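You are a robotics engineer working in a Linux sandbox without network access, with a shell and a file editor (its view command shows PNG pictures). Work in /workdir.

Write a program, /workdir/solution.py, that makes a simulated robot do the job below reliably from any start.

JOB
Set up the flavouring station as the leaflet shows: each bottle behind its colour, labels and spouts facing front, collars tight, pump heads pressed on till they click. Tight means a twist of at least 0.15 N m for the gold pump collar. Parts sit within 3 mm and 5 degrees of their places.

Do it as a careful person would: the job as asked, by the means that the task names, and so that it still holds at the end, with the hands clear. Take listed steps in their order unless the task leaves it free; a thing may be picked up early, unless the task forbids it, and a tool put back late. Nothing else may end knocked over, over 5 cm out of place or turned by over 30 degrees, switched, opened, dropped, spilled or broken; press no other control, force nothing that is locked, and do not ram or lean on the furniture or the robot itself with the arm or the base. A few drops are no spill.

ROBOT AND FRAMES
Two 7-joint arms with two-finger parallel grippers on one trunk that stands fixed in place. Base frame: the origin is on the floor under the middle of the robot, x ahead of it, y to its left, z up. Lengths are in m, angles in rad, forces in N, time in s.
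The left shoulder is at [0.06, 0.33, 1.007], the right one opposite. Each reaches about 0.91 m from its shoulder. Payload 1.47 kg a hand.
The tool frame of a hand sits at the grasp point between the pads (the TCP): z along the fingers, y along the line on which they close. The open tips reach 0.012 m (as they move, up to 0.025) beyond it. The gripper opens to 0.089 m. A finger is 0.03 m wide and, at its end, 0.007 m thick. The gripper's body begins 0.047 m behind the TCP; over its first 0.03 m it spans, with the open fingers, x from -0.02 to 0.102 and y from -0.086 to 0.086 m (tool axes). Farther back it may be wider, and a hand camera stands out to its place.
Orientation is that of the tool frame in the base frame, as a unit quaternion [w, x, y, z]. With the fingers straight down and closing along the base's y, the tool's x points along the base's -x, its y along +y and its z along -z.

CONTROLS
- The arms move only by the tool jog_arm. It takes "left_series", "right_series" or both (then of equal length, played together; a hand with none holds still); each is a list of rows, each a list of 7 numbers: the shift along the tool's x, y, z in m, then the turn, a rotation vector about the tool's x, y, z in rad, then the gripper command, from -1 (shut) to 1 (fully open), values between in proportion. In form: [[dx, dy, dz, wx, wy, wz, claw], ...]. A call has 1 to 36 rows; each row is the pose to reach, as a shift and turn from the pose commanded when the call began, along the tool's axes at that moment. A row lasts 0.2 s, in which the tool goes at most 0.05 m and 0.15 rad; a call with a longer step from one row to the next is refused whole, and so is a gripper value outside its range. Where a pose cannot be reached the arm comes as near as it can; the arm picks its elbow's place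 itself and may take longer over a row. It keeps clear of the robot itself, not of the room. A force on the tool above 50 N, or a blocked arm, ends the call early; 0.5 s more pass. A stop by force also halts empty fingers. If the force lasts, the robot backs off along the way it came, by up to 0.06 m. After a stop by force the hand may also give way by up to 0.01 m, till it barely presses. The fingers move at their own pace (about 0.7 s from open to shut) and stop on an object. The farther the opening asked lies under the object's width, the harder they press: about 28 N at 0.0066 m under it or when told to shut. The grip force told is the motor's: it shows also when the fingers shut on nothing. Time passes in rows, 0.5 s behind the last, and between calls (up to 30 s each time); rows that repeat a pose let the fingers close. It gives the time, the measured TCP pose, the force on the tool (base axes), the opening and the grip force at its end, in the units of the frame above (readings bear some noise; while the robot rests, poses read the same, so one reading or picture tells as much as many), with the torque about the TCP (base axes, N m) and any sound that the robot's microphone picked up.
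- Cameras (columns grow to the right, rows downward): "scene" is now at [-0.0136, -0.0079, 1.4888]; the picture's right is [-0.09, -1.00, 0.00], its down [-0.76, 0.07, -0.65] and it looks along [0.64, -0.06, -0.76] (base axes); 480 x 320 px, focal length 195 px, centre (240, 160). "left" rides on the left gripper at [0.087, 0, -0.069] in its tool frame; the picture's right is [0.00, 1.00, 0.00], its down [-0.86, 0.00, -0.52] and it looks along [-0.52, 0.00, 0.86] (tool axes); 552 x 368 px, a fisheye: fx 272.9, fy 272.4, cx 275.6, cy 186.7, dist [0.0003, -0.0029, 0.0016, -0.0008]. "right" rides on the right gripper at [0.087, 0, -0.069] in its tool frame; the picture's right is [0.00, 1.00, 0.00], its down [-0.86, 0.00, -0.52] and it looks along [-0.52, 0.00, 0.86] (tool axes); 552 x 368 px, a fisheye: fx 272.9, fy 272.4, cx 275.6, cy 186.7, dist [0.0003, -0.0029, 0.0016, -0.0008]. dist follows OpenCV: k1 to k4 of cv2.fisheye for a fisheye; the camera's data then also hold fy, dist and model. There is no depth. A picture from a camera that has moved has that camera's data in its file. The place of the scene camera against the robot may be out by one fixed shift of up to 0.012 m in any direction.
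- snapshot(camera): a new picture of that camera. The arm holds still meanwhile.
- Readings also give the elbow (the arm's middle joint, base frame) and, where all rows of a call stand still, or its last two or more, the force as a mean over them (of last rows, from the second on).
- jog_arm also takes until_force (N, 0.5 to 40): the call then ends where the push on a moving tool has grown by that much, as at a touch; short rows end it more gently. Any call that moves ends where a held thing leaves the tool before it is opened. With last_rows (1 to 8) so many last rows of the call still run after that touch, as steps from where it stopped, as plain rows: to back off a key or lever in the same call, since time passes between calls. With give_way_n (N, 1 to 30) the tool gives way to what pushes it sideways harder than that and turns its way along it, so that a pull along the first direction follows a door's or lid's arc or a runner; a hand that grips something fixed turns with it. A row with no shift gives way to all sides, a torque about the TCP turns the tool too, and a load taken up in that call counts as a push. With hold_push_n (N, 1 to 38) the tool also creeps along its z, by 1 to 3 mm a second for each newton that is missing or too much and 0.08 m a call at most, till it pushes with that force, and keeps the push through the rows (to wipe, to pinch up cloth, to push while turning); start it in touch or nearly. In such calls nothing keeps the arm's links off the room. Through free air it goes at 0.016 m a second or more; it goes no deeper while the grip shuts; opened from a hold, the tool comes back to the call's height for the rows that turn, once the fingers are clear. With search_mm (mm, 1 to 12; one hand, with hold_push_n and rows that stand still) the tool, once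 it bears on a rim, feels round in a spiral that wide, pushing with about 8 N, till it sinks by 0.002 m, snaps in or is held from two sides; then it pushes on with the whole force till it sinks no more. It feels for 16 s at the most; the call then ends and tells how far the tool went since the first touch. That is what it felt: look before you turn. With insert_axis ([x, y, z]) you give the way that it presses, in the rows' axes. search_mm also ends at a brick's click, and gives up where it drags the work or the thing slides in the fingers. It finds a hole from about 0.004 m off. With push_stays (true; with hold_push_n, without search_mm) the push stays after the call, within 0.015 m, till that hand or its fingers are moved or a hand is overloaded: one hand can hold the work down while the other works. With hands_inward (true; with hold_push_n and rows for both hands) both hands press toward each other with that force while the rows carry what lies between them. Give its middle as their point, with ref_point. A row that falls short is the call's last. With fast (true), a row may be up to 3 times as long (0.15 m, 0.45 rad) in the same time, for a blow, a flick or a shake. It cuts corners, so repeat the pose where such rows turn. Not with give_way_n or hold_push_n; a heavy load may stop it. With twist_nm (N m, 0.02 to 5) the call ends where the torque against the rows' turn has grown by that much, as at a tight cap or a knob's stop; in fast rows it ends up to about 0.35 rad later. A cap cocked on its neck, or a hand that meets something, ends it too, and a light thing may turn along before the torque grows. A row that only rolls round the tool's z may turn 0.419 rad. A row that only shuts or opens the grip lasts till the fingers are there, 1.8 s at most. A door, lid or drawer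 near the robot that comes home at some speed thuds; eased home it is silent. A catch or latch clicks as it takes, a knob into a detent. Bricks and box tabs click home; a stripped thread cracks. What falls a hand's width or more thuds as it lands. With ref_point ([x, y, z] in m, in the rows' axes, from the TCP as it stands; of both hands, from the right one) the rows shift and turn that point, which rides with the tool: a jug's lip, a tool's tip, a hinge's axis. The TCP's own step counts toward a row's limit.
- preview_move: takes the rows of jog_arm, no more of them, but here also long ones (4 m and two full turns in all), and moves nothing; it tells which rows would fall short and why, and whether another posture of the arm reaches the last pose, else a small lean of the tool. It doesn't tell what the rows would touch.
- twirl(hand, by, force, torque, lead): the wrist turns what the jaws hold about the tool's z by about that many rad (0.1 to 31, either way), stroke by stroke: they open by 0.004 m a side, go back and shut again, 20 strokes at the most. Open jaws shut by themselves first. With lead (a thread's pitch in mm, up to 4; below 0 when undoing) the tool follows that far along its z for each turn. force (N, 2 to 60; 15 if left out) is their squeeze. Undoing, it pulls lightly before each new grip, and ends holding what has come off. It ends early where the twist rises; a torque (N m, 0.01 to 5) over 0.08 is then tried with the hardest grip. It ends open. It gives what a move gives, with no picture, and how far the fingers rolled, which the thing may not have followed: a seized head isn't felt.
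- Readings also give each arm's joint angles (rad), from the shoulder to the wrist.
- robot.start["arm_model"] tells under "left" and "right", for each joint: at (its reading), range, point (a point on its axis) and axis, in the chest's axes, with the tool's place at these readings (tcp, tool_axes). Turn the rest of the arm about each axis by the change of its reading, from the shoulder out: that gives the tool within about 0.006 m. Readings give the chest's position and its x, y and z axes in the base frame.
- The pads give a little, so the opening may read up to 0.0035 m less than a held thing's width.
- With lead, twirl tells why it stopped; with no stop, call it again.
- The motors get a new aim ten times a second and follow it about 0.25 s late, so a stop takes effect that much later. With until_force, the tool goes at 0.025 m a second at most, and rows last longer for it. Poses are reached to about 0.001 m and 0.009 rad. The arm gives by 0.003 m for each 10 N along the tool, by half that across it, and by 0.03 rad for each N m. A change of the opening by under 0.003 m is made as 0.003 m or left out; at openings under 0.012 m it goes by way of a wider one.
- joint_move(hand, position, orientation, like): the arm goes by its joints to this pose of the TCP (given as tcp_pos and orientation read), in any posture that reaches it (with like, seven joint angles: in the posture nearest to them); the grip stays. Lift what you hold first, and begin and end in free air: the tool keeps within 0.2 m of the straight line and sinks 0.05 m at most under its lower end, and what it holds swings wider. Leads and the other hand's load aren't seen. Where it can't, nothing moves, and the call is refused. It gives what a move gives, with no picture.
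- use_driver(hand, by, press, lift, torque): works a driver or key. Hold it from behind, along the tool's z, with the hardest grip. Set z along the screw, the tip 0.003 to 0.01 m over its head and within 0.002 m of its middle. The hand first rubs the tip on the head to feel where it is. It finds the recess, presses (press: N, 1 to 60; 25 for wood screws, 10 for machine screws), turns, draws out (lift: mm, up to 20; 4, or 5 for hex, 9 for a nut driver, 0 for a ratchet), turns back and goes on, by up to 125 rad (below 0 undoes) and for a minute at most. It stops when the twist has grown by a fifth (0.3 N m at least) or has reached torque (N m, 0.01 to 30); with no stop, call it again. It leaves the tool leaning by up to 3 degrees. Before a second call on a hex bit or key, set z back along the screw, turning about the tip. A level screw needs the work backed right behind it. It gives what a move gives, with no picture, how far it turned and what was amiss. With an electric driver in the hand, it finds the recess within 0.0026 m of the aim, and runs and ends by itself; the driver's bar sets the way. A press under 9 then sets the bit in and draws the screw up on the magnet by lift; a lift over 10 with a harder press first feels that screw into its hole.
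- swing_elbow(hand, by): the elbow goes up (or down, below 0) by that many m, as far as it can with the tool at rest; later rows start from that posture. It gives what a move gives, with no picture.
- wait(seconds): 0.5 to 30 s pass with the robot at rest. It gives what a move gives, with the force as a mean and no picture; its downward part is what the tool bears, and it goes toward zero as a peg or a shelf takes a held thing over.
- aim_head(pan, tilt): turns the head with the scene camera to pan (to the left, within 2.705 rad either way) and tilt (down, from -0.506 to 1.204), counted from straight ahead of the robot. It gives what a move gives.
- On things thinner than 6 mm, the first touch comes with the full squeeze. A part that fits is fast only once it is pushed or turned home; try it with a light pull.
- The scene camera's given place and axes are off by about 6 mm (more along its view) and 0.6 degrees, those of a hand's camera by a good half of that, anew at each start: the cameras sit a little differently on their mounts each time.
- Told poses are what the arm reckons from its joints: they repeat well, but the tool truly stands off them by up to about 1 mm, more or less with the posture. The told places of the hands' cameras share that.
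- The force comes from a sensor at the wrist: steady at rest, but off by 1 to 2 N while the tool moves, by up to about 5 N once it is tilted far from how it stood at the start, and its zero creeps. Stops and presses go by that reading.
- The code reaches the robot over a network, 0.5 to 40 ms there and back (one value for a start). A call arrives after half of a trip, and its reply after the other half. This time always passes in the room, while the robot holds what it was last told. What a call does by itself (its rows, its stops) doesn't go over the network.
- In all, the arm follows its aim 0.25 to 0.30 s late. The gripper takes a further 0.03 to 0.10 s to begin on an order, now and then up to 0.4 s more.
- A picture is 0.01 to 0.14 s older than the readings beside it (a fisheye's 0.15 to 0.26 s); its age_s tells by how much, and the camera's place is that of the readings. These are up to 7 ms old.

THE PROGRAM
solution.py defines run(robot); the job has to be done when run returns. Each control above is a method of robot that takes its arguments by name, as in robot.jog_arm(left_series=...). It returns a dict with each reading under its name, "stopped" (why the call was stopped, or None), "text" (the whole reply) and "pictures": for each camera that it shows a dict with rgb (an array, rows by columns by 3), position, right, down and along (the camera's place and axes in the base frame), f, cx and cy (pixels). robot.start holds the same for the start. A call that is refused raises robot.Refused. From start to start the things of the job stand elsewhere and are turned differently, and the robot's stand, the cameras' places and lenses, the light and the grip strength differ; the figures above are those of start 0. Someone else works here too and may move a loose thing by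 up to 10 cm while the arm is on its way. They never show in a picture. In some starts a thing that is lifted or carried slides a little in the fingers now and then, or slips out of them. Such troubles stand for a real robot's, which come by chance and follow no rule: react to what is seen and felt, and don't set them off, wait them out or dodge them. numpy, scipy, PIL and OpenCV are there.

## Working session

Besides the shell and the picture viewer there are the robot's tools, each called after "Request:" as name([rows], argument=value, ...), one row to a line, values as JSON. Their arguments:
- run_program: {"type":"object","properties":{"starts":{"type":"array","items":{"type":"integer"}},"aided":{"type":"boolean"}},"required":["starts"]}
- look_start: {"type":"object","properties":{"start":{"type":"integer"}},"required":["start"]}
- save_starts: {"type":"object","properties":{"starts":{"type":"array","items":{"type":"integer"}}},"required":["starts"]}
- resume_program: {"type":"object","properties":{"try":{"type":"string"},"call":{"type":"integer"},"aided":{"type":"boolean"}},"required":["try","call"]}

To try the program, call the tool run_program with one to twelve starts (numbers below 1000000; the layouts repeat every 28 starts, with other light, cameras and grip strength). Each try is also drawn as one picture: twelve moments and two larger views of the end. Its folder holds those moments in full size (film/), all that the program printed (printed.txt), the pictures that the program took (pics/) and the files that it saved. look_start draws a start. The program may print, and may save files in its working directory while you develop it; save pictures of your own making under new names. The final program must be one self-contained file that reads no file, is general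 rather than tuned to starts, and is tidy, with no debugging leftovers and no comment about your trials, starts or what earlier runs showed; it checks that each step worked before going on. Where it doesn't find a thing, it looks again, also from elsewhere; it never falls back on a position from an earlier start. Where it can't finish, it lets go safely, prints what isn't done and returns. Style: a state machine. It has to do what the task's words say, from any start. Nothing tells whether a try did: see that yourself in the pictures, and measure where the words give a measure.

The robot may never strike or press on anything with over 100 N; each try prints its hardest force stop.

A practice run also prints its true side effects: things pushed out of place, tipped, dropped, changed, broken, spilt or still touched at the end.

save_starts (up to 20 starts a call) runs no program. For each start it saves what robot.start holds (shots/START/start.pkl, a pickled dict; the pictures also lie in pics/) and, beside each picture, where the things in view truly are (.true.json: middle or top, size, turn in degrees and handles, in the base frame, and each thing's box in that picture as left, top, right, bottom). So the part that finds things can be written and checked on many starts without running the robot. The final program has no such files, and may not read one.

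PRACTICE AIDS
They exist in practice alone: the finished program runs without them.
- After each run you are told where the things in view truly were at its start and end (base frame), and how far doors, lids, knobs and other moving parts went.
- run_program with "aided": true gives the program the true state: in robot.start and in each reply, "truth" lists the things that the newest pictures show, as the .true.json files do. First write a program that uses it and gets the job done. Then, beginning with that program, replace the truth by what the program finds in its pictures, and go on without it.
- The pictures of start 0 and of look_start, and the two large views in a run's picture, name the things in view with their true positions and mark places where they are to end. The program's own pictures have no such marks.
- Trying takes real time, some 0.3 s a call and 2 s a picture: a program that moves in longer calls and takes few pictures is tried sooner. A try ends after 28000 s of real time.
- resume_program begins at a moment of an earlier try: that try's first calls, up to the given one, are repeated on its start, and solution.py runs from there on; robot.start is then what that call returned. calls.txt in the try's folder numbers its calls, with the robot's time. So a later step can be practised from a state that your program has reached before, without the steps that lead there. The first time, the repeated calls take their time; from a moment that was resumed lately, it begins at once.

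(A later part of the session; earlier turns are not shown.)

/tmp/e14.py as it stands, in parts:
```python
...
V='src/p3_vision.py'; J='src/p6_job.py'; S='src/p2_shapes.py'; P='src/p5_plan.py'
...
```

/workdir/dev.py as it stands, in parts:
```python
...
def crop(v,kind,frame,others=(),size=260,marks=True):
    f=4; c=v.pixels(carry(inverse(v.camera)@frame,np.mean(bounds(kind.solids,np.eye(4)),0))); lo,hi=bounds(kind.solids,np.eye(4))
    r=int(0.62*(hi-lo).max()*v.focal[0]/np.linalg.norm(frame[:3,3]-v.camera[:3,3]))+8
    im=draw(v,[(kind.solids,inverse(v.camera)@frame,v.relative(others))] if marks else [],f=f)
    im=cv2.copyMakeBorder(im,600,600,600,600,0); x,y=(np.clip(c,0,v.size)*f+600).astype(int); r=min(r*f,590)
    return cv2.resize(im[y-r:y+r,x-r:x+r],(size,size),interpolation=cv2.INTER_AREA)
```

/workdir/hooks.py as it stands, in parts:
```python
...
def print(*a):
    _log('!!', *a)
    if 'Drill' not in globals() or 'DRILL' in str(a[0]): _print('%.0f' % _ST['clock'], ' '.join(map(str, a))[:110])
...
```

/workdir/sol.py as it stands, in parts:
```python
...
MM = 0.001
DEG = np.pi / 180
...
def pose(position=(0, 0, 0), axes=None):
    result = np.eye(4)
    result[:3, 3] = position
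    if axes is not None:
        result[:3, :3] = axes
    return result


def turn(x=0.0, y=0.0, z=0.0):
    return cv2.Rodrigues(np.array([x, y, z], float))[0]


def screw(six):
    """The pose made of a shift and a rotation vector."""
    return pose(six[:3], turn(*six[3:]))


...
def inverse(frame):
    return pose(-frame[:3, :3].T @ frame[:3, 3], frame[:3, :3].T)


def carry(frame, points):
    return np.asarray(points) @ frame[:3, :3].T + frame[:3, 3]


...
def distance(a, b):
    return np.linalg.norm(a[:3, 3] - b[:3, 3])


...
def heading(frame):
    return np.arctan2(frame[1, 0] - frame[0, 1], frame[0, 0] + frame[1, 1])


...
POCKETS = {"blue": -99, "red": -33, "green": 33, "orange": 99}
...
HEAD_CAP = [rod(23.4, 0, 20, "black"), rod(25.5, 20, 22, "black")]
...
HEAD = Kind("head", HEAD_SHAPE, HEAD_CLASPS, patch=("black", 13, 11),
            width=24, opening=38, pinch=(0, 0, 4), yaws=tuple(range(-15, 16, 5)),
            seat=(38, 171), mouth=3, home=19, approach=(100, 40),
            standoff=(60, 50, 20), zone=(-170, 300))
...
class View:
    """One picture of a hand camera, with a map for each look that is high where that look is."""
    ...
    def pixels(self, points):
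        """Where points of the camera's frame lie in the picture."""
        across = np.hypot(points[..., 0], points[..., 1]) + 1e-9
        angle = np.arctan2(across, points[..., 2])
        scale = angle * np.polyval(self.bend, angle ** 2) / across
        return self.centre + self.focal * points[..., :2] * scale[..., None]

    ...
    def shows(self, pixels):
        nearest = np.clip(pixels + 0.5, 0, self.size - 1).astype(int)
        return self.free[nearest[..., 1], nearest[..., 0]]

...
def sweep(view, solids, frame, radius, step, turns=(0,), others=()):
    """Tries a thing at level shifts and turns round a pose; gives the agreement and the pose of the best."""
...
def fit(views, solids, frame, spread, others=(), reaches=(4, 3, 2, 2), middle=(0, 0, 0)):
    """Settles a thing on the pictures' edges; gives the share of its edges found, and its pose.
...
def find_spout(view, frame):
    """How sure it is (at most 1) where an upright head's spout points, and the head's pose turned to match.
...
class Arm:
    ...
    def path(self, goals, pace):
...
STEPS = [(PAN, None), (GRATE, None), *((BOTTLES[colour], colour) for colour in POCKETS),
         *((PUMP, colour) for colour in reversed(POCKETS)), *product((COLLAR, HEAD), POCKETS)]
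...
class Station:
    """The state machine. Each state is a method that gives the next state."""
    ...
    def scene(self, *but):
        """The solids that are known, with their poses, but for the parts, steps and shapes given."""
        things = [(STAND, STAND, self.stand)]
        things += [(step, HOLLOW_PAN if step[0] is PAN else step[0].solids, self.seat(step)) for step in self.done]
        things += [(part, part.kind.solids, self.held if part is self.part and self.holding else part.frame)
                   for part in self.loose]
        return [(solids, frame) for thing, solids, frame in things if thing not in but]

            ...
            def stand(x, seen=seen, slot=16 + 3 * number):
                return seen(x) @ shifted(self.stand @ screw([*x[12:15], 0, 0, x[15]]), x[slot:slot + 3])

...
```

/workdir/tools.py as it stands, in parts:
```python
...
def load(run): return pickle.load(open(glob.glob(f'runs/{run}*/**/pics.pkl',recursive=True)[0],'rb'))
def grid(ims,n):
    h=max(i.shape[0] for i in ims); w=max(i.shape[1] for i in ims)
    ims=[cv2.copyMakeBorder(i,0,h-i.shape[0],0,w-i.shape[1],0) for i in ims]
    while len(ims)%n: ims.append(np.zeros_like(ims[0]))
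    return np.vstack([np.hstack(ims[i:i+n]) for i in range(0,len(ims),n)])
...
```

Request:
run_program(starts=[154,155,156,157,158,159,160,161,162,163,164,165])

```text
start 154: the program ran to its end; ended at 1581 s after 1029 calls; force stops 0; side effects: none; picture: runs/029_start154/film.png
truly, at the start (base frame, m): oak syrup stand middle [0.64, 0.005, 0.773], turned -90.0 degrees; square caramel bottle middle [0.617, 0.424, 0.816], turned -90.0 degrees; square mint bottle middle [0.617, 0.348, 0.816], turned -90.0 degrees; square cherry bottle middle [0.617, 0.272, 0.816], turned -90.0 degrees; square blueberry bottle middle [0.617, 0.196, 0.816], turned -90.0 degrees; dip tube pump middle [0.617, -0.2, 0.829], turned -88.0 degrees; dip tube pump middle [0.619, -0.27, 0.829], turned -88.0 degrees; dip tube pump middle [0.621, -0.34, 0.829], turned -88.0 degrees; dip tube pump middle [0.624, -0.41, 0.829], turned -88.0 degrees; black drip pan middle [0.55, -0.307, 0.762], turned -88.0 degrees; steel drip grate middle [0.448, -0.234, 0.773], turned 85.0 degrees; gold pump collar middle [0.545, 0.424, 0.764], turned -90.0 degrees; gold pump collar middle [0.545, 0.348, 0.764], turned -90.0 degrees; gold pump collar middle [0.545, 0.272, 0.764], turned -90.0 degrees; gold pump collar middle [0.545, 0.196, 0.764], turned -90.0 degrees; black pump head middle [0.478, 0.424, 0.765], turned -90.0 degrees
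truly, at the end (base frame, m): oak syrup stand middle [0.638, 0.005, 0.773], turned -90.0 degrees; square caramel bottle middle [0.677, 0.104, 0.824], turned -91.0 degrees; square mint bottle middle [0.676, 0.038, 0.824], turned -91.0 degrees; square cherry bottle middle [0.676, -0.028, 0.824], turned -91.0 degrees; square blueberry bottle middle [0.676, -0.094, 0.824], turned -91.0 degrees; dip tube pump middle [0.677, 0.103, 0.849], turned -71.0 degrees; dip tube pump middle [0.676, 0.038, 0.849], turned -65.0 degrees; dip tube pump middle [0.676, -0.028, 0.849], turned -64.0 degrees; dip tube pump middle [0.676, -0.094, 0.849], turned -59.0 degrees; black drip pan middle [0.605, 0.006, 0.77], turned -90.0 degrees; steel drip grate middle [0.606, 0.006, 0.778], turned 90.0 degrees; gold pump collar middle [0.677, 0.104, 0.882], turned -129.0 degrees; gold pump collar middle [0.676, 0.038, 0.882], turned -123.0 degrees; gold pump collar middle [0.676, -0.028, 0.882], turned -127.0 degrees; gold pump collar middle [0.676, -0.094, 0.882], turned -125.0 degrees; black pump head middle [0.655, 0.104, 0.925], turned -90.0 degrees

start 155: the program ran to its end; ended at 1717 s after 1135 calls; force stops 0; side effects: none; picture: runs/029_start155/film.png
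truly, at the start (base frame, m): oak syrup stand middle [0.69, -0.045, 0.773], turned -90.0 degrees; square caramel bottle middle [0.646, 0.381, 0.816], turned -88.0 degrees; square mint bottle middle [0.649, 0.305, 0.816], turned -88.0 degrees; square cherry bottle middle [0.651, 0.229, 0.816], turned -88.0 degrees; square blueberry bottle middle [0.653, 0.154, 0.816], turned -88.0 degrees; dip tube pump middle [0.665, -0.251, 0.829], turned -91.0 degrees; dip tube pump middle [0.663, -0.321, 0.829], turned -91.0 degrees; dip tube pump middle [0.662, -0.391, 0.829], turned -91.0 degrees; dip tube pump middle [0.661, -0.461, 0.829], turned -91.0 degrees; black drip pan middle [0.593, -0.355, 0.762], turned -91.0 degrees; steel drip grate middle [0.515, -0.353, 0.773], turned -91.0 degrees; gold pump collar middle [0.574, 0.379, 0.764], turned -88.0 degrees; gold pump collar middle [0.577, 0.303, 0.764], turned -88.0 degrees; gold pump collar middle [0.579, 0.227, 0.764], turned -88.0 degrees; gold pump collar middle [0.581, 0.151, 0.764], turned -88.0 degrees; black pump head middle [0.507, 0.377, 0.765], turned -88.0 degrees
truly, at the end (base frame, m): oak syrup stand middle [0.69, -0.045, 0.773], turned -90.0 degrees; square caramel bottle middle [0.728, 0.054, 0.824], turned -91.0 degrees; square mint bottle middle [0.728, -0.013, 0.824], turned -90.0 degrees; square cherry bottle middle [0.728, -0.078, 0.824], turned -91.0 degrees; square blueberry bottle middle [0.727, -0.144, 0.824], turned -91.0 degrees; dip tube pump middle [0.728, 0.054, 0.849], turned -67.0 degrees; dip tube pump middle [0.729, -0.013, 0.849], turned -67.0 degrees; dip tube pump middle [0.728, -0.079, 0.849], turned -68.0 degrees; dip tube pump middle [0.727, -0.144, 0.849], turned -68.0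 degrees; black drip pan middle [0.657, -0.044, 0.77], turned -90.0 degrees; steel drip grate middle [0.656, -0.044, 0.778], turned -90.0 degrees; gold pump collar middle [0.728, 0.054, 0.882], turned -123.0 degrees; gold pump collar middle [0.728, -0.013, 0.882], turned -111.0 degrees; gold pump collar middle [0.728, -0.078, 0.882], turned -105.0 degrees; gold pump collar middle [0.727, -0.144, 0.882], turned -122.0 degrees; black pump head middle [0.707, 0.054, 0.926], turned -90.0 degrees
locate: the head is not where it was

start 156: the program ran to its end; ended at 1871 s after 1274 calls; force stops 0; side effects: none; picture: runs/029_start156/film.png
truly, at the start (base frame, m): oak syrup stand middle [0.74, -0.045, 0.773], turned -90.0 degrees; square caramel bottle middle [0.695, 0.395, 0.816], turned -88.0 degrees; square mint bottle middle [0.697, 0.319, 0.816], turned -88.0 degrees; square cherry bottle middle [0.699, 0.243, 0.816], turned -88.0 degrees; square blueberry bottle middle [0.701, 0.167, 0.816], turned -88.0 degrees; dip tube pump middle [0.707, -0.266, 0.829], turned -86.0 degrees; dip tube pump middle [0.711, -0.336, 0.829], turned -86.0 degrees; dip tube pump middle [0.716, -0.405, 0.829], turned -86.0 degrees; dip tube pump middle [0.72, -0.475, 0.829], turned -86.0 degrees; black drip pan middle [0.644, -0.375, 0.762], turned -86.0 degrees; steel drip grate middle [0.531, -0.477, 0.768], turned 91.0 degrees; gold pump collar middle [0.623, 0.393, 0.764], turned -88.0 degrees; gold pump collar middle [0.625, 0.317, 0.764], turned -88.0 degrees; gold pump collar middle [0.627, 0.241, 0.764], turned -88.0 degrees; gold pump collar middle [0.629, 0.165, 0.764], turned -88.0 degrees; black pump head middle [0.556, 0.391, 0.765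], turned -88.0 degrees
truly, at the end (base frame, m): oak syrup stand middle [0.738, -0.045, 0.773], turned -90.0 degrees; square caramel bottle middle [0.777, 0.053, 0.824], turned -90.0 degrees; square mint bottle middle [0.776, -0.012, 0.824], turned -91.0 degrees; square cherry bottle middle [0.776, -0.079, 0.824], turned -90.0 degrees; square blueberry bottle middle [0.776, -0.145, 0.824], turned -90.0 degrees; dip tube pump middle [0.777, 0.054, 0.849], turned -64.0 degrees; dip tube pump middle [0.776, -0.013, 0.849], turned -63.0 degrees; dip tube pump middle [0.776, -0.078, 0.849], turned -64.0 degrees; dip tube pump middle [0.775, -0.144, 0.849], turned -55.0 degrees; black drip pan middle [0.706, -0.046, 0.77], turned -90.0 degrees; steel drip grate middle [0.705, -0.047, 0.778], turned 90.0 degrees; gold pump collar middle [0.777, 0.053, 0.882], turned -124.0 degrees; gold pump collar middle [0.776, -0.012, 0.882], turned -116.0 degrees; gold pump collar middle [0.776, -0.079, 0.882], turned -107.0 degrees; gold pump collar middle [0.776, -0.145, 0.882], turned -120.0 degrees; black pump head middle [0.756, 0.053, 0.926], turned -89.0 degrees

start 157: the program ran to its end; ended at 1873 s after 1206 calls; force stops 0; side effects: none; picture: runs/029_start157/film.png
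truly, at the start (base frame, m): oak syrup stand middle [0.74, 0.055, 0.773], turned -90.0 degrees; square caramel bottle middle [0.717, 0.474, 0.816], turned -90.0 degrees; square mint bottle middle [0.717, 0.398, 0.816], turned -90.0 degrees; square cherry bottle middle [0.717, 0.322, 0.816], turned -90.0 degrees; square blueberry bottle middle [0.717, 0.246, 0.816], turned -90.0 degrees; dip tube pump middle [0.705, -0.159, 0.829], turned -91.0 degrees; dip tube pump middle [0.704, -0.229, 0.829], turned -91.0 degrees; dip tube pump middle [0.703, -0.299, 0.829], turned -91.0 degrees; dip tube pump middle [0.702, -0.369, 0.829], turned -91.0 degrees; black drip pan middle [0.634, -0.263, 0.762], turned -91.0 degrees; steel drip grate middle [0.556, -0.262, 0.773], turned -91.0 degrees; gold pump collar middle [0.645, 0.474, 0.764], turned -90.0 degrees; gold pump collar middle [0.645, 0.398, 0.764], turned -90.0 degrees; gold pump collar middle [0.645, 0.322, 0.764], turned -90.0 degrees; gold pump collar middle [0.645, 0.246, 0.764], turned -90.0 degrees; black pump head middle [0.578, 0.474, 0.765], turned -90.0 degrees
truly, at the end (base frame, m): oak syrup stand middle [0.74, 0.055, 0.773], turned -90.0 degrees; square caramel bottle middle [0.778, 0.153, 0.824], turned -90.0 degrees; square mint bottle middle [0.778, 0.087, 0.824], turned -90.0 degrees; square cherry bottle middle [0.778, 0.022, 0.824], turned -91.0 degrees; square blueberry bottle middle [0.778, -0.045, 0.824], turned -90.0 degrees; dip tube pump middle [0.778, 0.154, 0.849], turned -65.0 degrees; dip tube pump middle [0.778, 0.088, 0.849], turned -71.0 degrees; dip tube pump middle [0.778, 0.022, 0.849], turned -71.0 degrees; dip tube pump middle [0.778, -0.044, 0.849], turned -68.0 degrees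; black drip pan middle [0.707, 0.054, 0.77], turned -90.0 degrees; steel drip grate middle [0.707, 0.053, 0.778], turned -90.0 degrees; gold pump collar middle [0.778, 0.153, 0.882], turned -127.0 degrees; gold pump collar middle [0.778, 0.087, 0.882], turned -122.0 degrees; gold pump collar middle [0.778, 0.022, 0.882], turned -118.0 degrees; gold pump collar middle [0.778, -0.045, 0.882], turned -108.0 degrees; black pump head middle [0.757, 0.154, 0.925], turned -91.0 degrees

start 158: the program ran to its end; ended at 1950 s after 1277 calls; force stops 0; side effects: none; picture: runs/029_start158/film.png
truly, at the start (base frame, m): oak syrup stand middle [0.64, 0.055, 0.773], turned -90.0 degrees; square caramel bottle middle [0.61, 0.482, 0.816], turned -91.0 degrees; square mint bottle middle [0.608, 0.406, 0.816], turned -91.0 degrees; square cherry bottle middle [0.606, 0.33, 0.816], turned -91.0 degrees; square blueberry bottle middle [0.604, 0.254, 0.816], turned -91.0 degrees; dip tube pump middle [0.614, -0.159, 0.829], turned -93.0 degrees; dip tube pump middle [0.61, -0.229, 0.829], turned -93.0 degrees; dip tube pump middle [0.607, -0.299, 0.829], turned -93.0 degrees; dip tube pump middle [0.603, -0.369, 0.829], turned -93.0 degrees; black drip pan middle [0.539, -0.26, 0.762], turned -93.0 degrees; steel drip grate middle [0.448, -0.213, 0.773], turned 72.0 degrees; gold pump collar middle [0.538, 0.484, 0.764], turned -91.0 degrees; gold pump collar middle [0.536, 0.408, 0.764], turned -91.0 degrees; gold pump collar middle [0.534, 0.332, 0.764], turned -91.0 degrees; gold pump collar middle [0.532, 0.256, 0.764], turned -91.0 degrees; black pump head middle [0.47, 0.485, 0.765], turned -91.0 degrees
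truly, at the end (base frame, m): oak syrup stand middle [0.639, 0.055, 0.773], turned -90.0 degrees; square caramel bottle middle [0.678, 0.154, 0.824], turned -90.0 degrees; square mint bottle middle [0.678, 0.088, 0.824], turned -90.0 degrees; square cherry bottle middle [0.677, 0.022, 0.824], turned -91.0 degrees; square blueberry bottle middle [0.677, -0.044, 0.824], turned -91.0 degrees; dip tube pump middle [0.678, 0.154, 0.849], turned -61.0 degrees; dip tube pump middle [0.678, 0.088, 0.849], turned -71.0 degrees; dip tube pump middle [0.677, 0.023, 0.849], turned -70.0 degrees; dip tube pump middle [0.677, -0.044, 0.849], turned -61.0 degrees; black drip pan middle [0.606, 0.056, 0.77], turned -90.0 degrees; steel drip grate middle [0.606, 0.057, 0.778], turned 90.0 degrees; gold pump collar middle [0.678, 0.154, 0.882], turned -136.0 degrees; gold pump collar middle [0.678, 0.088, 0.882], turned -134.0 degrees; gold pump collar middle [0.677, 0.022, 0.882], turned -129.0 degrees; gold pump collar middle [0.677, -0.044, 0.882], turned -123.0 degrees; black pump head middle [0.656, 0.154, 0.925], turned -90.0 degrees
bring: the left hand was stopped: stopped (left hand): the held thing left the tool; the commanded pose is now the measured one
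pick_up: the left hand was stopped: stopped (left hand): the held thing left the tool; the commanded pose is now the measured one
bring: the left hand was stopped: stopped (left hand): the held thing left the tool; the commanded pose is now the measured one

start 159: the program ran to its end; ended at 1886 s after 1271 calls; force stops 0; side effects: none; picture: runs/029_start159/film.png
truly, at the start (base frame, m): oak syrup stand middle [0.74, -0.044, 0.773], turned -92.0 degrees; square caramel bottle middle [0.693, 0.406, 0.816], turned -90.0 degrees; square mint bottle middle [0.694, 0.33, 0.816], turned -90.0 degrees; square cherry bottle middle [0.694, 0.254, 0.816], turned -90.0 degrees; square blueberry bottle middle [0.694, 0.178, 0.816], turned -90.0 degrees; dip tube pump middle [0.706, -0.266, 0.829], turned -90.0 degrees; dip tube pump middle [0.706, -0.336, 0.829], turned -90.0 degrees; dip tube pump middle [0.706, -0.406, 0.829], turned -90.0 degrees; dip tube pump middle [0.706, -0.476, 0.829], turned -90.0 degrees; black drip pan middle [0.636, -0.371, 0.762], turned -90.0 degrees; steel drip grate middle [0.567, -0.346, 0.77], turned -90.0 degrees; gold pump collar middle [0.621, 0.406, 0.764], turned -90.0 degrees; gold pump collar middle [0.622, 0.33, 0.764], turned -90.0 degrees; gold pump collar middle [0.622, 0.254, 0.764], turned -90.0 degrees; gold pump collar middle [0.622, 0.178, 0.764], turned -90.0 degrees; black pump head middle [0.554, 0.405, 0.765], turned -90.0 degrees
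truly, at the end (base frame, m): oak syrup stand middle [0.74, -0.044, 0.773], turned -92.0 degrees; square caramel bottle middle [0.781, 0.054, 0.824], turned -92.0 degrees; square mint bottle middle [0.779, -0.012, 0.824], turned -92.0 degrees; square cherry bottle middle [0.777, -0.079, 0.824], turned -92.0 degrees; square blueberry bottle middle [0.775, -0.144, 0.824], turned -92.0 degrees; dip tube pump middle [0.781, 0.054, 0.849], turned -67.0 degrees; dip tube pump middle [0.779, -0.012, 0.849], turned -70.0 degrees; dip tube pump middle [0.777, -0.078, 0.849], turned -68.0 degrees; dip tube pump middle [0.775, -0.145, 0.849], turned -62.0 degrees; black drip pan middle [0.707, -0.042, 0.77], turned -92.0 degrees; steel drip grate middle [0.706, -0.041, 0.778], turned -92.0 degrees; gold pump collar middle [0.781, 0.054, 0.882], turned -129.0 degrees; gold pump collar middle [0.779, -0.012, 0.882], turned -125.0 degrees; gold pump collar middle [0.777, -0.079, 0.882], turned -108.0 degrees; gold pump collar middle [0.775, -0.144, 0.882], turned -125.0 degrees; black pump head middle [0.76, 0.054, 0.926], turned -91.0 degrees

start 160: the program ran to its end; ended at 1680 s after 1099 calls; force stops 0; side effects: none; picture: runs/029_start160/film.png
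truly, at the start (base frame, m): oak syrup stand middle [0.69, 0.005, 0.773], turned -90.0 degrees; square caramel bottle middle [0.667, 0.424, 0.816], turned -90.0 degrees; square mint bottle middle [0.667, 0.348, 0.816], turned -90.0 degrees; square cherry bottle middle [0.667, 0.272, 0.816], turned -90.0 degrees; square blueberry bottle middle [0.667, 0.196, 0.816], turned -90.0 degrees; dip tube pump middle [0.675, -0.195, 0.829], turned -90.0 degrees; dip tube pump middle [0.675, -0.265, 0.829], turned -90.0 degrees; dip tube pump middle [0.675, -0.335, 0.829], turned -90.0 degrees; dip tube pump middle [0.675, -0.405, 0.829], turned -90.0 degrees; black drip pan middle [0.605, -0.3, 0.762], turned -90.0 degrees; steel drip grate middle [0.511, -0.254, 0.774], turned -100.0 degrees; gold pump collar middle [0.595, 0.424, 0.764], turned -90.0 degrees; gold pump collar middle [0.595, 0.348, 0.764], turned -90.0 degrees; gold pump collar middle [0.595, 0.272, 0.764], turned -90.0 degrees; gold pump collar middle [0.595, 0.196, 0.764], turned -90.0 degrees; black pump head middle [0.528, 0.424, 0.765], turned -90.0 degrees
truly, at the end (base frame, m): oak syrup stand middle [0.69, 0.005, 0.773], turned -90.0 degrees; square caramel bottle middle [0.728, 0.104, 0.824], turned -91.0 degrees; square mint bottle middle [0.728, 0.037, 0.824], turned -90.0 degrees; square cherry bottle middle [0.728, -0.028, 0.824], turned -91.0 degrees; square blueberry bottle middle [0.727, -0.094, 0.824], turned -91.0 degrees; dip tube pump middle [0.727, 0.104, 0.849], turned -75.0 degrees; dip tube pump middle [0.728, 0.037, 0.849], turned -65.0 degrees; dip tube pump middle [0.727, -0.028, 0.849], turned -66.0 degrees; dip tube pump middle [0.727, -0.094, 0.849], turned -68.0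 degrees; black drip pan middle [0.657, 0.006, 0.77], turned -90.0 degrees; steel drip grate middle [0.656, 0.007, 0.778], turned -90.0 degrees; gold pump collar middle [0.728, 0.104, 0.882], turned -129.0 degrees; gold pump collar middle [0.728, 0.037, 0.882], turned -122.0 degrees; gold pump collar middle [0.728, -0.028, 0.882], turned -113.0 degrees; gold pump collar middle [0.727, -0.094, 0.882], turned -103.0 degrees; black pump head middle [0.706, 0.104, 0.926], turned -89.0 degrees

start 161: the program ran to its end; ended at 1883 s after 1263 calls; force stops 0; side effects: none; picture: runs/029_start161/film.png
truly, at the start (base frame, m): oak syrup stand middle [0.74, -0.045, 0.773], turned -90.0 degrees; square caramel bottle middle [0.717, 0.374, 0.816], turned -90.0 degrees; square mint bottle middle [0.717, 0.298, 0.816], turned -90.0 degrees; square cherry bottle middle [0.717, 0.222, 0.816], turned -90.0 degrees; square blueberry bottle middle [0.717, 0.146, 0.816], turned -90.0 degrees; dip tube pump middle [0.715, -0.269, 0.829], turned -93.0 degrees; dip tube pump middle [0.712, -0.339, 0.829], turned -93.0 degrees; dip tube pump middle [0.708, -0.409, 0.829], turned -93.0 degrees; dip tube pump middle [0.705, -0.479, 0.829], turned -93.0 degrees; black drip pan middle [0.64, -0.371, 0.762], turned -93.0 degrees; steel drip grate middle [0.562, -0.368, 0.773], turned -93.0 degrees; gold pump collar middle [0.645, 0.374, 0.764], turned -90.0 degrees; gold pump collar middle [0.645, 0.298, 0.764], turned -90.0 degrees; gold pump collar middle [0.645, 0.222, 0.764], turned -90.0 degrees; gold pump collar middle [0.645, 0.146, 0.764], turned -90.0 degrees; black pump head middle [0.578, 0.374, 0.765], turned -90.0 degrees
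truly, at the end (base frame, m): oak syrup stand middle [0.74, -0.045, 0.773], turned -90.0 degrees; square caramel bottle middle [0.778, 0.053, 0.824], turned -90.0 degrees; square mint bottle middle [0.777, -0.012, 0.824], turned -90.0 degrees; square cherry bottle middle [0.778, -0.079, 0.824], turned -90.0 degrees; square blueberry bottle middle [0.778, -0.144, 0.824], turned -90.0 degrees; dip tube pump middle [0.778, 0.054, 0.849], turned -67.0 degrees; dip tube pump middle [0.777, -0.012, 0.849], turned -70.0 degrees; dip tube pump middle [0.779, -0.079, 0.849], turned -68.0 degrees; dip tube pump middle [0.778, -0.144, 0.849], turned -64.0 degrees; black drip pan middle [0.707, -0.044, 0.77], turned -90.0 degrees; steel drip grate middle [0.706, -0.045, 0.778], turned -90.0 degrees; gold pump collar middle [0.778, 0.053, 0.882], turned -122.0 degrees; gold pump collar middle [0.777, -0.012, 0.882], turned -113.0 degrees; gold pump collar middle [0.778, -0.079, 0.882], turned -107.0 degrees; gold pump collar middle [0.778, -0.144, 0.882], turned -123.0 degrees; black pump head middle [0.757, 0.053, 0.926], turned -90.0 degrees

start 162: the program ran to its end; ended at 1673 s after 1079 calls; force stops 0; side effects: none; picture: runs/029_start162/film.png
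truly, at the start (base frame, m): oak syrup stand middle [0.64, 0.005, 0.773], turned -90.0 degrees; square caramel bottle middle [0.599, 0.441, 0.816], turned -87.0 degrees; square mint bottle middle [0.603, 0.365, 0.816], turned -87.0 degrees; square cherry bottle middle [0.607, 0.289, 0.816], turned -87.0 degrees; square blueberry bottle middle [0.611, 0.214, 0.816], turned -87.0 degrees; dip tube pump middle [0.625, -0.208, 0.829], turned -90.0 degrees; dip tube pump middle [0.624, -0.278, 0.829], turned -90.0 degrees; dip tube pump middle [0.624, -0.348, 0.829], turned -90.0 degrees; dip tube pump middle [0.623, -0.418, 0.829], turned -90.0 degrees; black drip pan middle [0.554, -0.312, 0.762], turned -90.0 degrees; steel drip grate middle [0.476, -0.312, 0.773], turned -90.0 degrees; gold pump collar middle [0.527, 0.437, 0.764], turned -87.0 degrees; gold pump collar middle [0.531, 0.362, 0.764], turned -87.0 degrees; gold pump collar middle [0.535, 0.286, 0.764], turned -87.0 degrees; gold pump collar middle [0.539, 0.21, 0.764], turned -87.0 degrees; black pump head middle [0.46, 0.434, 0.765], turned -87.0 degrees
truly, at the end (base frame, m): oak syrup stand middle [0.64, 0.005, 0.773], turned -90.0 degrees; square caramel bottle middle [0.678, 0.103, 0.824], turned -90.0 degrees; square mint bottle middle [0.678, 0.038, 0.824], turned -91.0 degrees; square cherry bottle middle [0.678, -0.028, 0.824], turned -91.0 degrees; square blueberry bottle middle [0.678, -0.094, 0.824], turned -91.0 degrees; dip tube pump middle [0.679, 0.103, 0.849], turned -65.0 degrees; dip tube pump middle [0.678, 0.038, 0.849], turned -66.0 degrees; dip tube pump middle [0.678, -0.028, 0.849], turned -67.0 degrees; dip tube pump middle [0.678, -0.094, 0.849], turned -64.0 degrees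; black drip pan middle [0.607, 0.006, 0.77], turned -90.0 degrees; steel drip grate middle [0.608, 0.007, 0.778], turned -90.0 degrees; gold pump collar middle [0.678, 0.103, 0.882], turned -133.0 degrees; gold pump collar middle [0.678, 0.038, 0.882], turned -134.0 degrees; gold pump collar middle [0.678, -0.028, 0.882], turned -118.0 degrees; gold pump collar middle [0.678, -0.094, 0.882], turned -119.0 degrees; black pump head middle [0.657, 0.103, 0.926], turned -88.0 degrees
bring: the left hand was stopped: stopped (left hand): the held thing left the tool; the commanded pose is now the measured one

start 163: the program ran to its end; ended at 1705 s after 1118 calls; force stops 0; side effects: none; picture: runs/029_start163/film.png
truly, at the start (base frame, m): oak syrup stand middle [0.69, 0.105, 0.773], turned -90.0 degrees; square caramel bottle middle [0.652, 0.543, 0.816], turned -91.0 degrees; square mint bottle middle [0.65, 0.467, 0.816], turned -91.0 degrees; square cherry bottle middle [0.648, 0.391, 0.816], turned -91.0 degrees; square blueberry bottle middle [0.646, 0.315, 0.816], turned -91.0 degrees; dip tube pump middle [0.673, -0.113, 0.829], turned -92.0 degrees; dip tube pump middle [0.67, -0.183, 0.829], turned -92.0 degrees; dip tube pump middle [0.667, -0.253, 0.829], turned -92.0 degrees; dip tube pump middle [0.665, -0.323, 0.829], turned -92.0 degrees; black drip pan middle [0.599, -0.215, 0.762], turned -92.0 degrees; steel drip grate middle [0.51, -0.246, 0.774], turned -105.0 degrees; gold pump collar middle [0.58, 0.545, 0.764], turned -91.0 degrees; gold pump collar middle [0.578, 0.469, 0.764], turned -91.0 degrees; gold pump collar middle [0.576, 0.393, 0.764], turned -91.0 degrees; gold pump collar middle [0.574, 0.317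, 0.764], turned -91.0 degrees; black pump head middle [0.512, 0.546, 0.765], turned -91.0 degrees
truly, at the end (base frame, m): oak syrup stand middle [0.69, 0.105, 0.773], turned -90.0 degrees; square caramel bottle middle [0.728, 0.204, 0.824], turned -91.0 degrees; square mint bottle middle [0.728, 0.138, 0.824], turned -91.0 degrees; square cherry bottle middle [0.728, 0.072, 0.824], turned -90.0 degrees; square blueberry bottle middle [0.728, 0.006, 0.824], turned -91.0 degrees; dip tube pump middle [0.728, 0.204, 0.849], turned -69.0 degrees; dip tube pump middle [0.728, 0.137, 0.849], turned -77.0 degrees; dip tube pump middle [0.728, 0.071, 0.849], turned -63.0 degrees; dip tube pump middle [0.728, 0.006, 0.849], turned -67.0 degrees; black drip pan middle [0.657, 0.106, 0.77], turned -90.0 degrees; steel drip grate middle [0.657, 0.107, 0.778], turned -90.0 degrees; gold pump collar middle [0.728, 0.204, 0.882], turned -136.0 degrees; gold pump collar middle [0.728, 0.138, 0.882], turned -132.0 degrees; gold pump collar middle [0.728, 0.072, 0.882], turned -124.0 degrees; gold pump collar middle [0.728, 0.006, 0.882], turned -122.0 degrees; black pump head middle [0.707, 0.204, 0.925], turned -91.0 degrees
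close_in: the drip pan has been moved
close_in: the drip pan has been moved

start 164: the program ran to its end; ended at 1903 s after 1285 calls; force stops 0; side effects: none; picture: runs/029_start164/film.png
truly, at the start (base frame, m): oak syrup stand middle [0.74, 0.005, 0.773], turned -90.0 degrees; square caramel bottle middle [0.712, 0.427, 0.816], turned -94.0 degrees; square mint bottle middle [0.707, 0.351, 0.816], turned -94.0 degrees; square cherry bottle middle [0.702, 0.276, 0.816], turned -94.0 degrees; square blueberry bottle middle [0.698, 0.2, 0.816], turned -94.0 degrees; dip tube pump middle [0.725, -0.195, 0.829], turned -90.0 degrees; dip tube pump middle [0.725, -0.265, 0.829], turned -90.0 degrees; dip tube pump middle [0.725, -0.335, 0.829], turned -90.0 degrees; dip tube pump middle [0.725, -0.405, 0.829], turned -90.0 degrees; black drip pan middle [0.655, -0.3, 0.762], turned -90.0 degrees; steel drip grate middle [0.577, -0.3, 0.773], turned -90.0 degrees; gold pump collar middle [0.64, 0.432, 0.764], turned -94.0 degrees; gold pump collar middle [0.635, 0.356, 0.764], turned -94.0 degrees; gold pump collar middle [0.63, 0.28, 0.764], turned -94.0 degrees; gold pump collar middle [0.626, 0.204, 0.764], turned -94.0 degrees; black pump head middle [0.573, 0.436, 0.765], turned -94.0 degrees
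truly, at the end (base frame, m): oak syrup stand middle [0.739, 0.005, 0.773], turned -90.0 degrees; square caramel bottle middle [0.778, 0.104, 0.824], turned -91.0 degrees; square mint bottle middle [0.778, 0.037, 0.824], turned -90.0 degrees; square cherry bottle middle [0.778, -0.029, 0.824], turned -90.0 degrees; square blueberry bottle middle [0.777, -0.095, 0.824], turned -91.0 degrees; dip tube pump middle [0.777, 0.104, 0.849], turned -69.0 degrees; dip tube pump middle [0.778, 0.037, 0.849], turned -67.0 degrees; dip tube pump middle [0.778, -0.028, 0.849], turned -64.0 degrees; dip tube pump middle [0.777, -0.094, 0.849], turned -67.0 degrees; black drip pan middle [0.707, 0.006, 0.77], turned -90.0 degrees; steel drip grate middle [0.708, 0.007, 0.778], turned -90.0 degrees; gold pump collar middle [0.778, 0.104, 0.882], turned -128.0 degrees; gold pump collar middle [0.778, 0.037, 0.882], turned -126.0 degrees; gold pump collar middle [0.778, -0.029, 0.882], turned -117.0 degrees; gold pump collar middle [0.777, -0.095, 0.882], turned -105.0 degrees; black pump head middle [0.756, 0.104, 0.925], turned -90.0 degrees

start 165: the program ran to its end; ended at 1733 s after 1128 calls; force stops 0; side effects: none; picture: runs/029_start165/film.png
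truly, at the start (base frame, m): oak syrup stand middle [0.64, 0.005, 0.773], turned -90.0 degrees; square caramel bottle middle [0.598, 0.449, 0.816], turned -88.0 degrees; square mint bottle middle [0.601, 0.373, 0.816], turned -88.0 degrees; square cherry bottle middle [0.604, 0.297, 0.816], turned -88.0 degrees; square blueberry bottle middle [0.607, 0.221, 0.816], turned -88.0 degrees; dip tube pump middle [0.625, -0.195, 0.829], turned -90.0 degrees; dip tube pump middle [0.625, -0.265, 0.829], turned -90.0 degrees; dip tube pump middle [0.625, -0.335, 0.829], turned -90.0 degrees; dip tube pump middle [0.625, -0.405, 0.829], turned -90.0 degrees; black drip pan middle [0.555, -0.3, 0.762], turned -90.0 degrees; steel drip grate middle [0.437, -0.363, 0.769], turned -82.0 degrees; gold pump collar middle [0.526, 0.446, 0.764], turned -88.0 degrees; gold pump collar middle [0.529, 0.37, 0.764], turned -88.0 degrees; gold pump collar middle [0.532, 0.294, 0.764], turned -88.0 degrees; gold pump collar middle [0.535, 0.218, 0.764], turned -88.0 degrees; black pump head middle [0.459, 0.443, 0.765], turned -88.0 degrees
truly, at the end (base frame, m): oak syrup stand middle [0.64, 0.005, 0.773], turned -90.0 degrees; square caramel bottle middle [0.678, 0.104, 0.824], turned -91.0 degrees; square mint bottle middle [0.678, 0.037, 0.824], turned -90.0 degrees; square cherry bottle middle [0.678, -0.028, 0.824], turned -91.0 degrees; square blueberry bottle middle [0.678, -0.094, 0.824], turned -91.0 degrees; dip tube pump middle [0.678, 0.104, 0.849], turned -72.0 degrees; dip tube pump middle [0.678, 0.038, 0.849], turned -68.0 degrees; dip tube pump middle [0.678, -0.029, 0.849], turned -67.0 degrees; dip tube pump middle [0.677, -0.094, 0.849], turned -63.0 degrees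; black drip pan middle [0.607, 0.006, 0.77], turned -90.0 degrees; steel drip grate middle [0.606, 0.007, 0.778], turned -90.0 degrees; gold pump collar middle [0.678, 0.104, 0.882], turned -132.0 degrees; gold pump collar middle [0.678, 0.037, 0.882], turned -128.0 degrees; gold pump collar middle [0.678, -0.028, 0.882], turned -128.0 degrees; gold pump collar middle [0.678, -0.094, 0.882], turned -120.0 degrees; black pump head middle [0.657, 0.104, 0.926], turned -90.0 degrees
close_in: the drip pan has been moved
close_in: the green bottle has been moved
```

```bash
cd /workdir && ls runs/029_start158 runs/029_start158/film && ls runs/029_start158/pics | wc -l && ls runs/029_start158/pics | tail -8 && tail -5 runs/029_start158/calls.txt | cut -c1-260 && cat runs/029_start158/pics/$(ls runs/029_start158/pics | grep json | tail -1) | head -c 900; grep -c -i 'snap\b' runs/029_start158/calls.txt; grep -n -i 'left the tool' runs/029_start1{58,62}/calls.txt | cut -c1-200
```

```text
runs/029_start158:
calls.txt
film
film.png
pics
printed.txt
solution.py

runs/029_start158/film:
00_0s.png
01_45s.png
02_112s.png
03_179s.png
04_286s.png
05_441s.png
06_677s.png
07_835s.png
08_1034s.png
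09_1273s.png
10_1652s.png
11_1950s.png
244
904_left.json
904_left.png
907_left.json
907_left.png
917_left.json
917_left.png
920_left.json
920_left.png
1273 1944.8 s snapshot
1274 1945.9 s joint_move
1275 1947.7 s joint_move
1276 1948.6 s joint_move
1277 1949.6 s joint_move
{"position": [0.7266, 0.1776, 1.0564], "right": [0.4215, -0.9069, -0.0005], "down": [-0.8892, -0.4134, 0.1963], "along": [-0.1782, -0.0823, -0.9806], "f": 272.9, "cx": 275.6, "cy": 186.7, "fy": 272.4, "dist": [0.0003, -0.0029, 0.0016, -0.0008], "model": "fisheye", "age_s": 0.239}0
```

```bash
cd /workdir && cat > a24.py <<'EOF'
# audits the four heads of a hook-free run from its saved pictures: a24.py run start:x0:y0:yaw ...
from dev import *
import sys,json,glob,os
run=sys.argv[1]; rows=[]
for a in sys.argv[2:]:
    s,x0,y0,yaw=a.split(':'); stand=pose((float(x0),float(y0),.75),turn(z=float(yaw)*DEG))
    files=sorted(glob.glob(f'runs/{run}_start{s}/pics/*.json'),key=lambda f:-int(os.path.basename(f).split('_')[0]))
    files=[f for f in files if 'scene' not in f][:40]; V=[]
    for f in files:
        p=json.load(open(f)); p['rgb']=cv2.imread(f[:-5]+'.png')[:,:,::-1].copy(); M=screw(np.array([.087,0,-.069,0,0,0]))@pose(axes=np.array([[0,1,0],[-.857,0,-.515],[-.515,0,.857]]).T)
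        V.append((os.path.basename(f)[:-5],View(p,M,M,.038)))
    line=s; ims=[]
    for c in reversed(POCKETS):
        seat=stand@pose((.038,POCKETS[c]*MM,.1655)); got=[]
        for n,v in V:
            loc=carry(inverse(v.camera),seat[:3,3])
            if np.linalg.norm(loc)>.22 or not v.shows(v.pixels(carry(inverse(v.camera)@seat,np.array([(0,0,.02),(-.05,0,.015)])))).all(): continue
            F=sweep(v,HEAD_CAP,seat,8*MM,2*MM)[1]; sh,F=fit([v],HEAD_CAP,F,(3,3,1,.1,.1,.01),(),(4,3,2,2)); su,F=find_spout(v,F)
            if sh>.55 and su>.6:
                got.append('%.1f'%(heading(F)/DEG-float(yaw)))
                if len(got)==1: ims.append(crop(v,HEAD,F,(),150,False)); got[0]+='@'+n.split('_')[0]
                if len(got)==2: break
        if not got: ims.append(np.zeros((150,150,3),np.uint8))
        line+=' | %s %s'%(c[0],' '.join(got))
    print(line,flush=True); rows+=ims
cv2.imwrite('v/a.png',grid(rows,8))
EOF
OMP_NUM_THREADS=1 python3 a24.py 029 154:.638:.005:0 155:.69:-.045:0 156:.738:-.045:0 157:.74:.055:0 158:.639:.055:0 159:.74:-.044:-2 160:.69:.005:0 161:.74:-.045:0 162:.64:.005:0 163:.69:.105:0 164:.739:.005:0 165:.64:.005:0
```

```text
154 | o  | g 2.0@1090 | r 3.0@1090 2.5 | b -0.0@1052 0.5
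155 | o  | g 3.5@1183 | r 1.0@1180 | b 0.5@1140 0.5
156 | o  | g  | r 2.5@1282 | b -1.0@1251 -1.5
157 | o  | g 4.0@1271 | r 2.0@1233 1.5 | b 1.0@1233 1.0
158 | o  | g 0.5@1291 | r -1.5@1291 | b 0.0@1291 0.5
159 | o  | g 2.0@1319 | r 3.0@1278 | b 1.0@1248
160 | o  | g  | r 0.5@1145 | b 1.5@1104 1.5
161 | o  | g 0.5@1311 | r 1.5@1223 | b 1.0@1283 0.5
162 | o  | g 4.0@1142 | r 0.5@1126 | b 2.0@1103 2.0
163 | o  | g  | r  | b 2.0@1144 2.0
164 | o  | g  | r 1.5@1322 2.0 | b 0.0@1300 0.0
165 | o  | g  | r  | b 1.0@1137
```

```bash
cd /workdir && ls runs/029_start154/pics | grep png | sort -n | tail -12 | tr '\n' ' '; grep snapshot runs/029_start154/calls.txt | tail -12 | tr '\n' ';'; grep -c snapshot runs/029_start154/calls.txt; ls runs/029_start154/pics | grep -c png; python3 - <<'EOF'
import cv2,glob,os
from tools import *
F=sorted(glob.glob('runs/029_start154/pics/*.png'),key=lambda f:int(os.path.basename(f).split('_')[0]))[-6:]
cv2.imwrite('v/a.png',grid([cv2.imread(f) for f in F],3))
EOF
```

```text
1000_left.png 1014_left.png 1022_left.png 1025_left.png 1037_left.png 1040_left.png 1052_left.png 1061_left.png 1064_left.png 1075_left.png 1078_left.png 1090_left.png 936 1457.5 s snapshot;950 1482.2 s snapshot;958 1491.1 s snapshot;961 1493.0 s snapshot;972 1505.8 s snapshot;975 1507.7 s snapshot;987 1528.1 s snapshot;996 1538.7 s snapshot;999 1542.0 s snapshot;1010 1554.3 s snapshot;1013 1556.1 s snapshot;1025 1576.3 s snapshot;96
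99
```

View /workdir/v/a.png

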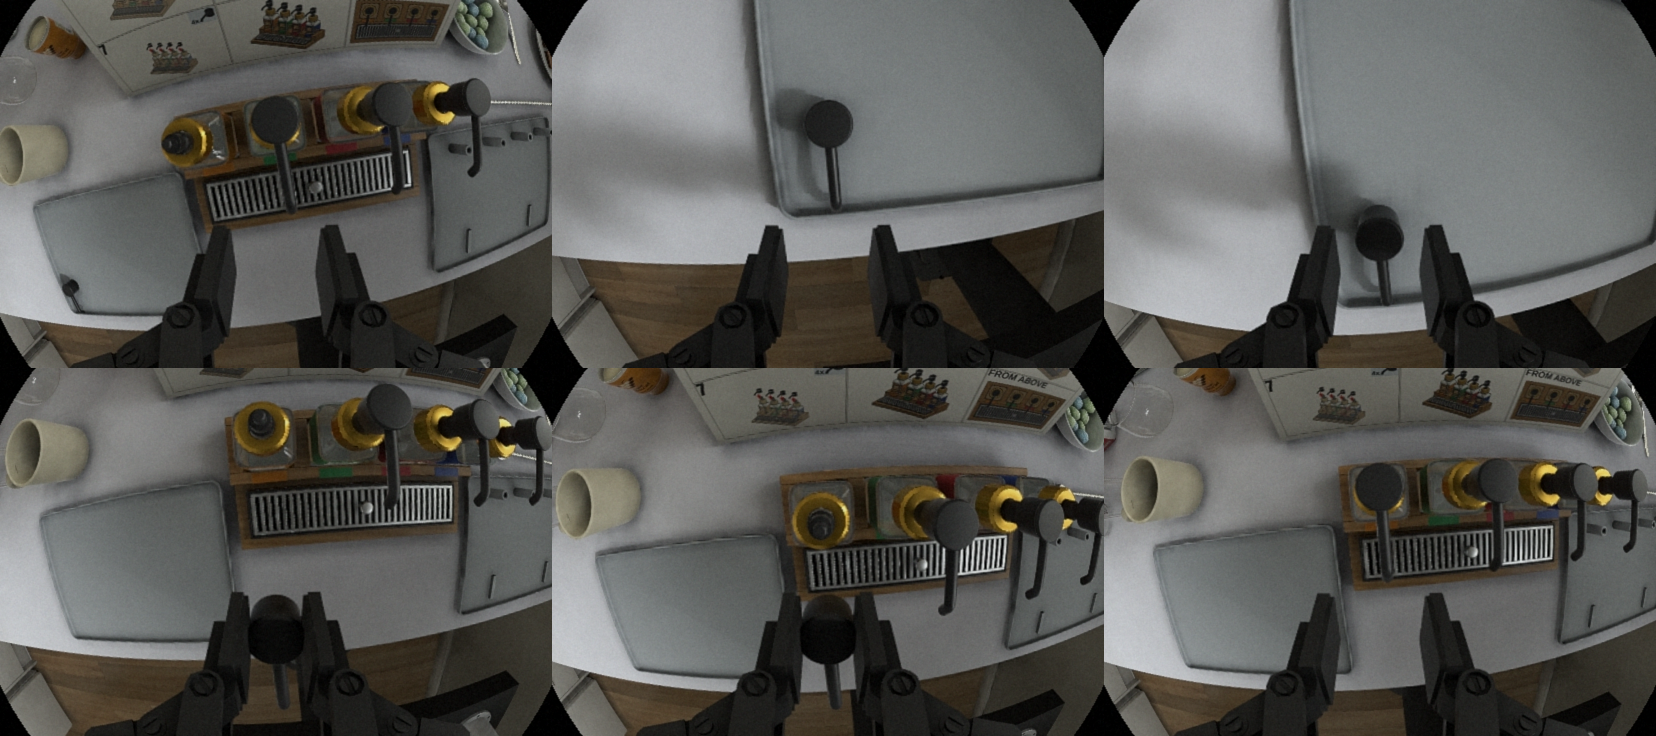

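```bash
cd /workdir && cat > a24.py <<'EOF'
# audits the four heads of a hook-free run from its saved pictures: a24.py run start:x0:y0:yaw ...
from dev import *
import sys,json,glob,os
run=sys.argv[1]; rows=[]
for a in sys.argv[2:]:
    s,x0,y0,yaw=a.split(':'); st=Station.__new__(Station); st.stand=pose((float(x0),float(y0),.75),turn(z=float(yaw)*DEG)); st.loose=[]; st.part=st.in_hand=None; st.done=list(STEPS)
    files=sorted(glob.glob(f'runs/{run}_start{s}/pics/*.json'),key=lambda f:-int(os.path.basename(f).split('_')[0]))
    files=[f for f in files if 'scene' not in f][:45]; V=[]
    for f in files:
        p=json.load(open(f)); p['rgb']=cv2.imread(f[:-5]+'.png')[:,:,::-1].copy(); M=screw(np.array([.087,0,-.069,0,0,0]))@pose(axes=np.array([[0,1,0],[-.857,0,-.515],[-.515,0,.857]]).T)
        V.append((os.path.basename(f)[:-5],View(p,M,M,.038)))
    line=s; ims=[]
    for c in reversed(POCKETS):
        seat=st.seat((HEAD,c)); o=st.scene((HEAD,c)); got=[]
        for n,v in V:
            px=v.pixels(carry(inverse(v.camera)@seat,np.array([(0,0,.02),(-.05,0,.015)])))
            if distance(v.camera,seat)>.24 or not v.shows(px).all() or abs(px[0,0]-276)>150: continue
            F=sweep(v,HEAD_CAP,seat,12*MM,2*MM,(0,),o)[1]; sh,F=fit([v],HEAD_CAP,F,(3,3,3,.1,.1,.01),o,(4,3,2,2)); su,F=find_spout(v,F)
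            if sh>.55 and su>.55:
                got.append('%.1f@%s(%.2f)'%(heading(F)/DEG-float(yaw),n.split('_')[0],sh))
                if len(got)==1: ims.append(crop(v,HEAD,F,(),150,False))
                if abs(px[0,0]-276)<35: break
        if not got: ims.append(np.zeros((150,150,3),np.uint8))
        line+=' | %s %s'%(c[0],' '.join(g.split('@')[0] for g in got[:-1])+' '+''.join(got[-1:]))
    print(line,flush=True); rows+=ims
cv2.imwrite('v/a.png',grid(rows,8))
EOF
OMP_NUM_THREADS=1 python3 a24.py 029 154:.638:.005:0 155:.69:-.045:0 156:.738:-.045:0 157:.74:.055:0 158:.639:.055:0 159:.74:-.044:-2 160:.69:.005:0 161:.74:-.045:0 162:.64:.005:0 163:.69:.105:0 164:.739:.005:0 165:.64:.005:0
```

```text
154 | o   | g 2.0 2.5 1.5@1075(0.76) | r 2.0 2.0@1037(0.82) | b -0.5 0.0 1.0@997(0.79)
155 | o   | g 4.5 3.5 2.5@1180(0.83) | r 2.5 1.5 1.5@1140(0.60) | b 0.5 0.5 1.5@1102(0.85)
156 | o   | g 2.5 2.5 1.0@1323(0.77) | r 2.5 2.5 1.5@1251(0.66) | b -1.0 -1.5@1239(0.87)
157 | o   | g 4.0 3.5@1259(0.84) | r 2.0 1.5 1.0@1216(0.74) | b 0.5 0.5 2.5 1.0@1153(0.67)
158 | o   | g 2.5 1.5 0.5@1291(0.77) | r  -2.0@1291(0.86) | b 0.5 0.5 1.0 0.5 0.5@1060(0.95)
159 | o   | g 2.5 2.0@1319(0.84) | r   | b 1.0 1.0@1248(0.80)
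160 | o  -10.0@1122(0.61) | g 2.0 0.5@1145(0.82) | r  0.5@1104(0.79) | b 1.0 1.5 1.5@1062(0.83)
161 | o  -7.0@1283(0.55) | g 1.5 1.5 0.5@1311(0.72) | r 3.0 1.5 2.0@1252(0.71) | b 0.5 0.0 -0.5@1209(0.84)
162 | o   | g  3.0@1129(0.60) | r  0.5@1087(0.61) | b 1.5 2.0@1051(0.71)
163 | o   | g  1.0@1167(0.85) | r  1.5@1127(0.78) | b 2.0 2.5 1.5@1086(0.85)
164 | o   | g 1.5 1.0 1.0 1.0@1322(0.86) | r 1.0 1.0@1286(1.00) | b -0.5 -0.5 1.5 1.0@1212(0.79)
165 | o   | g   | r 1.0 1.0@1137(0.59) | b 1.0 1.5 1.5@1101(0.73)
```

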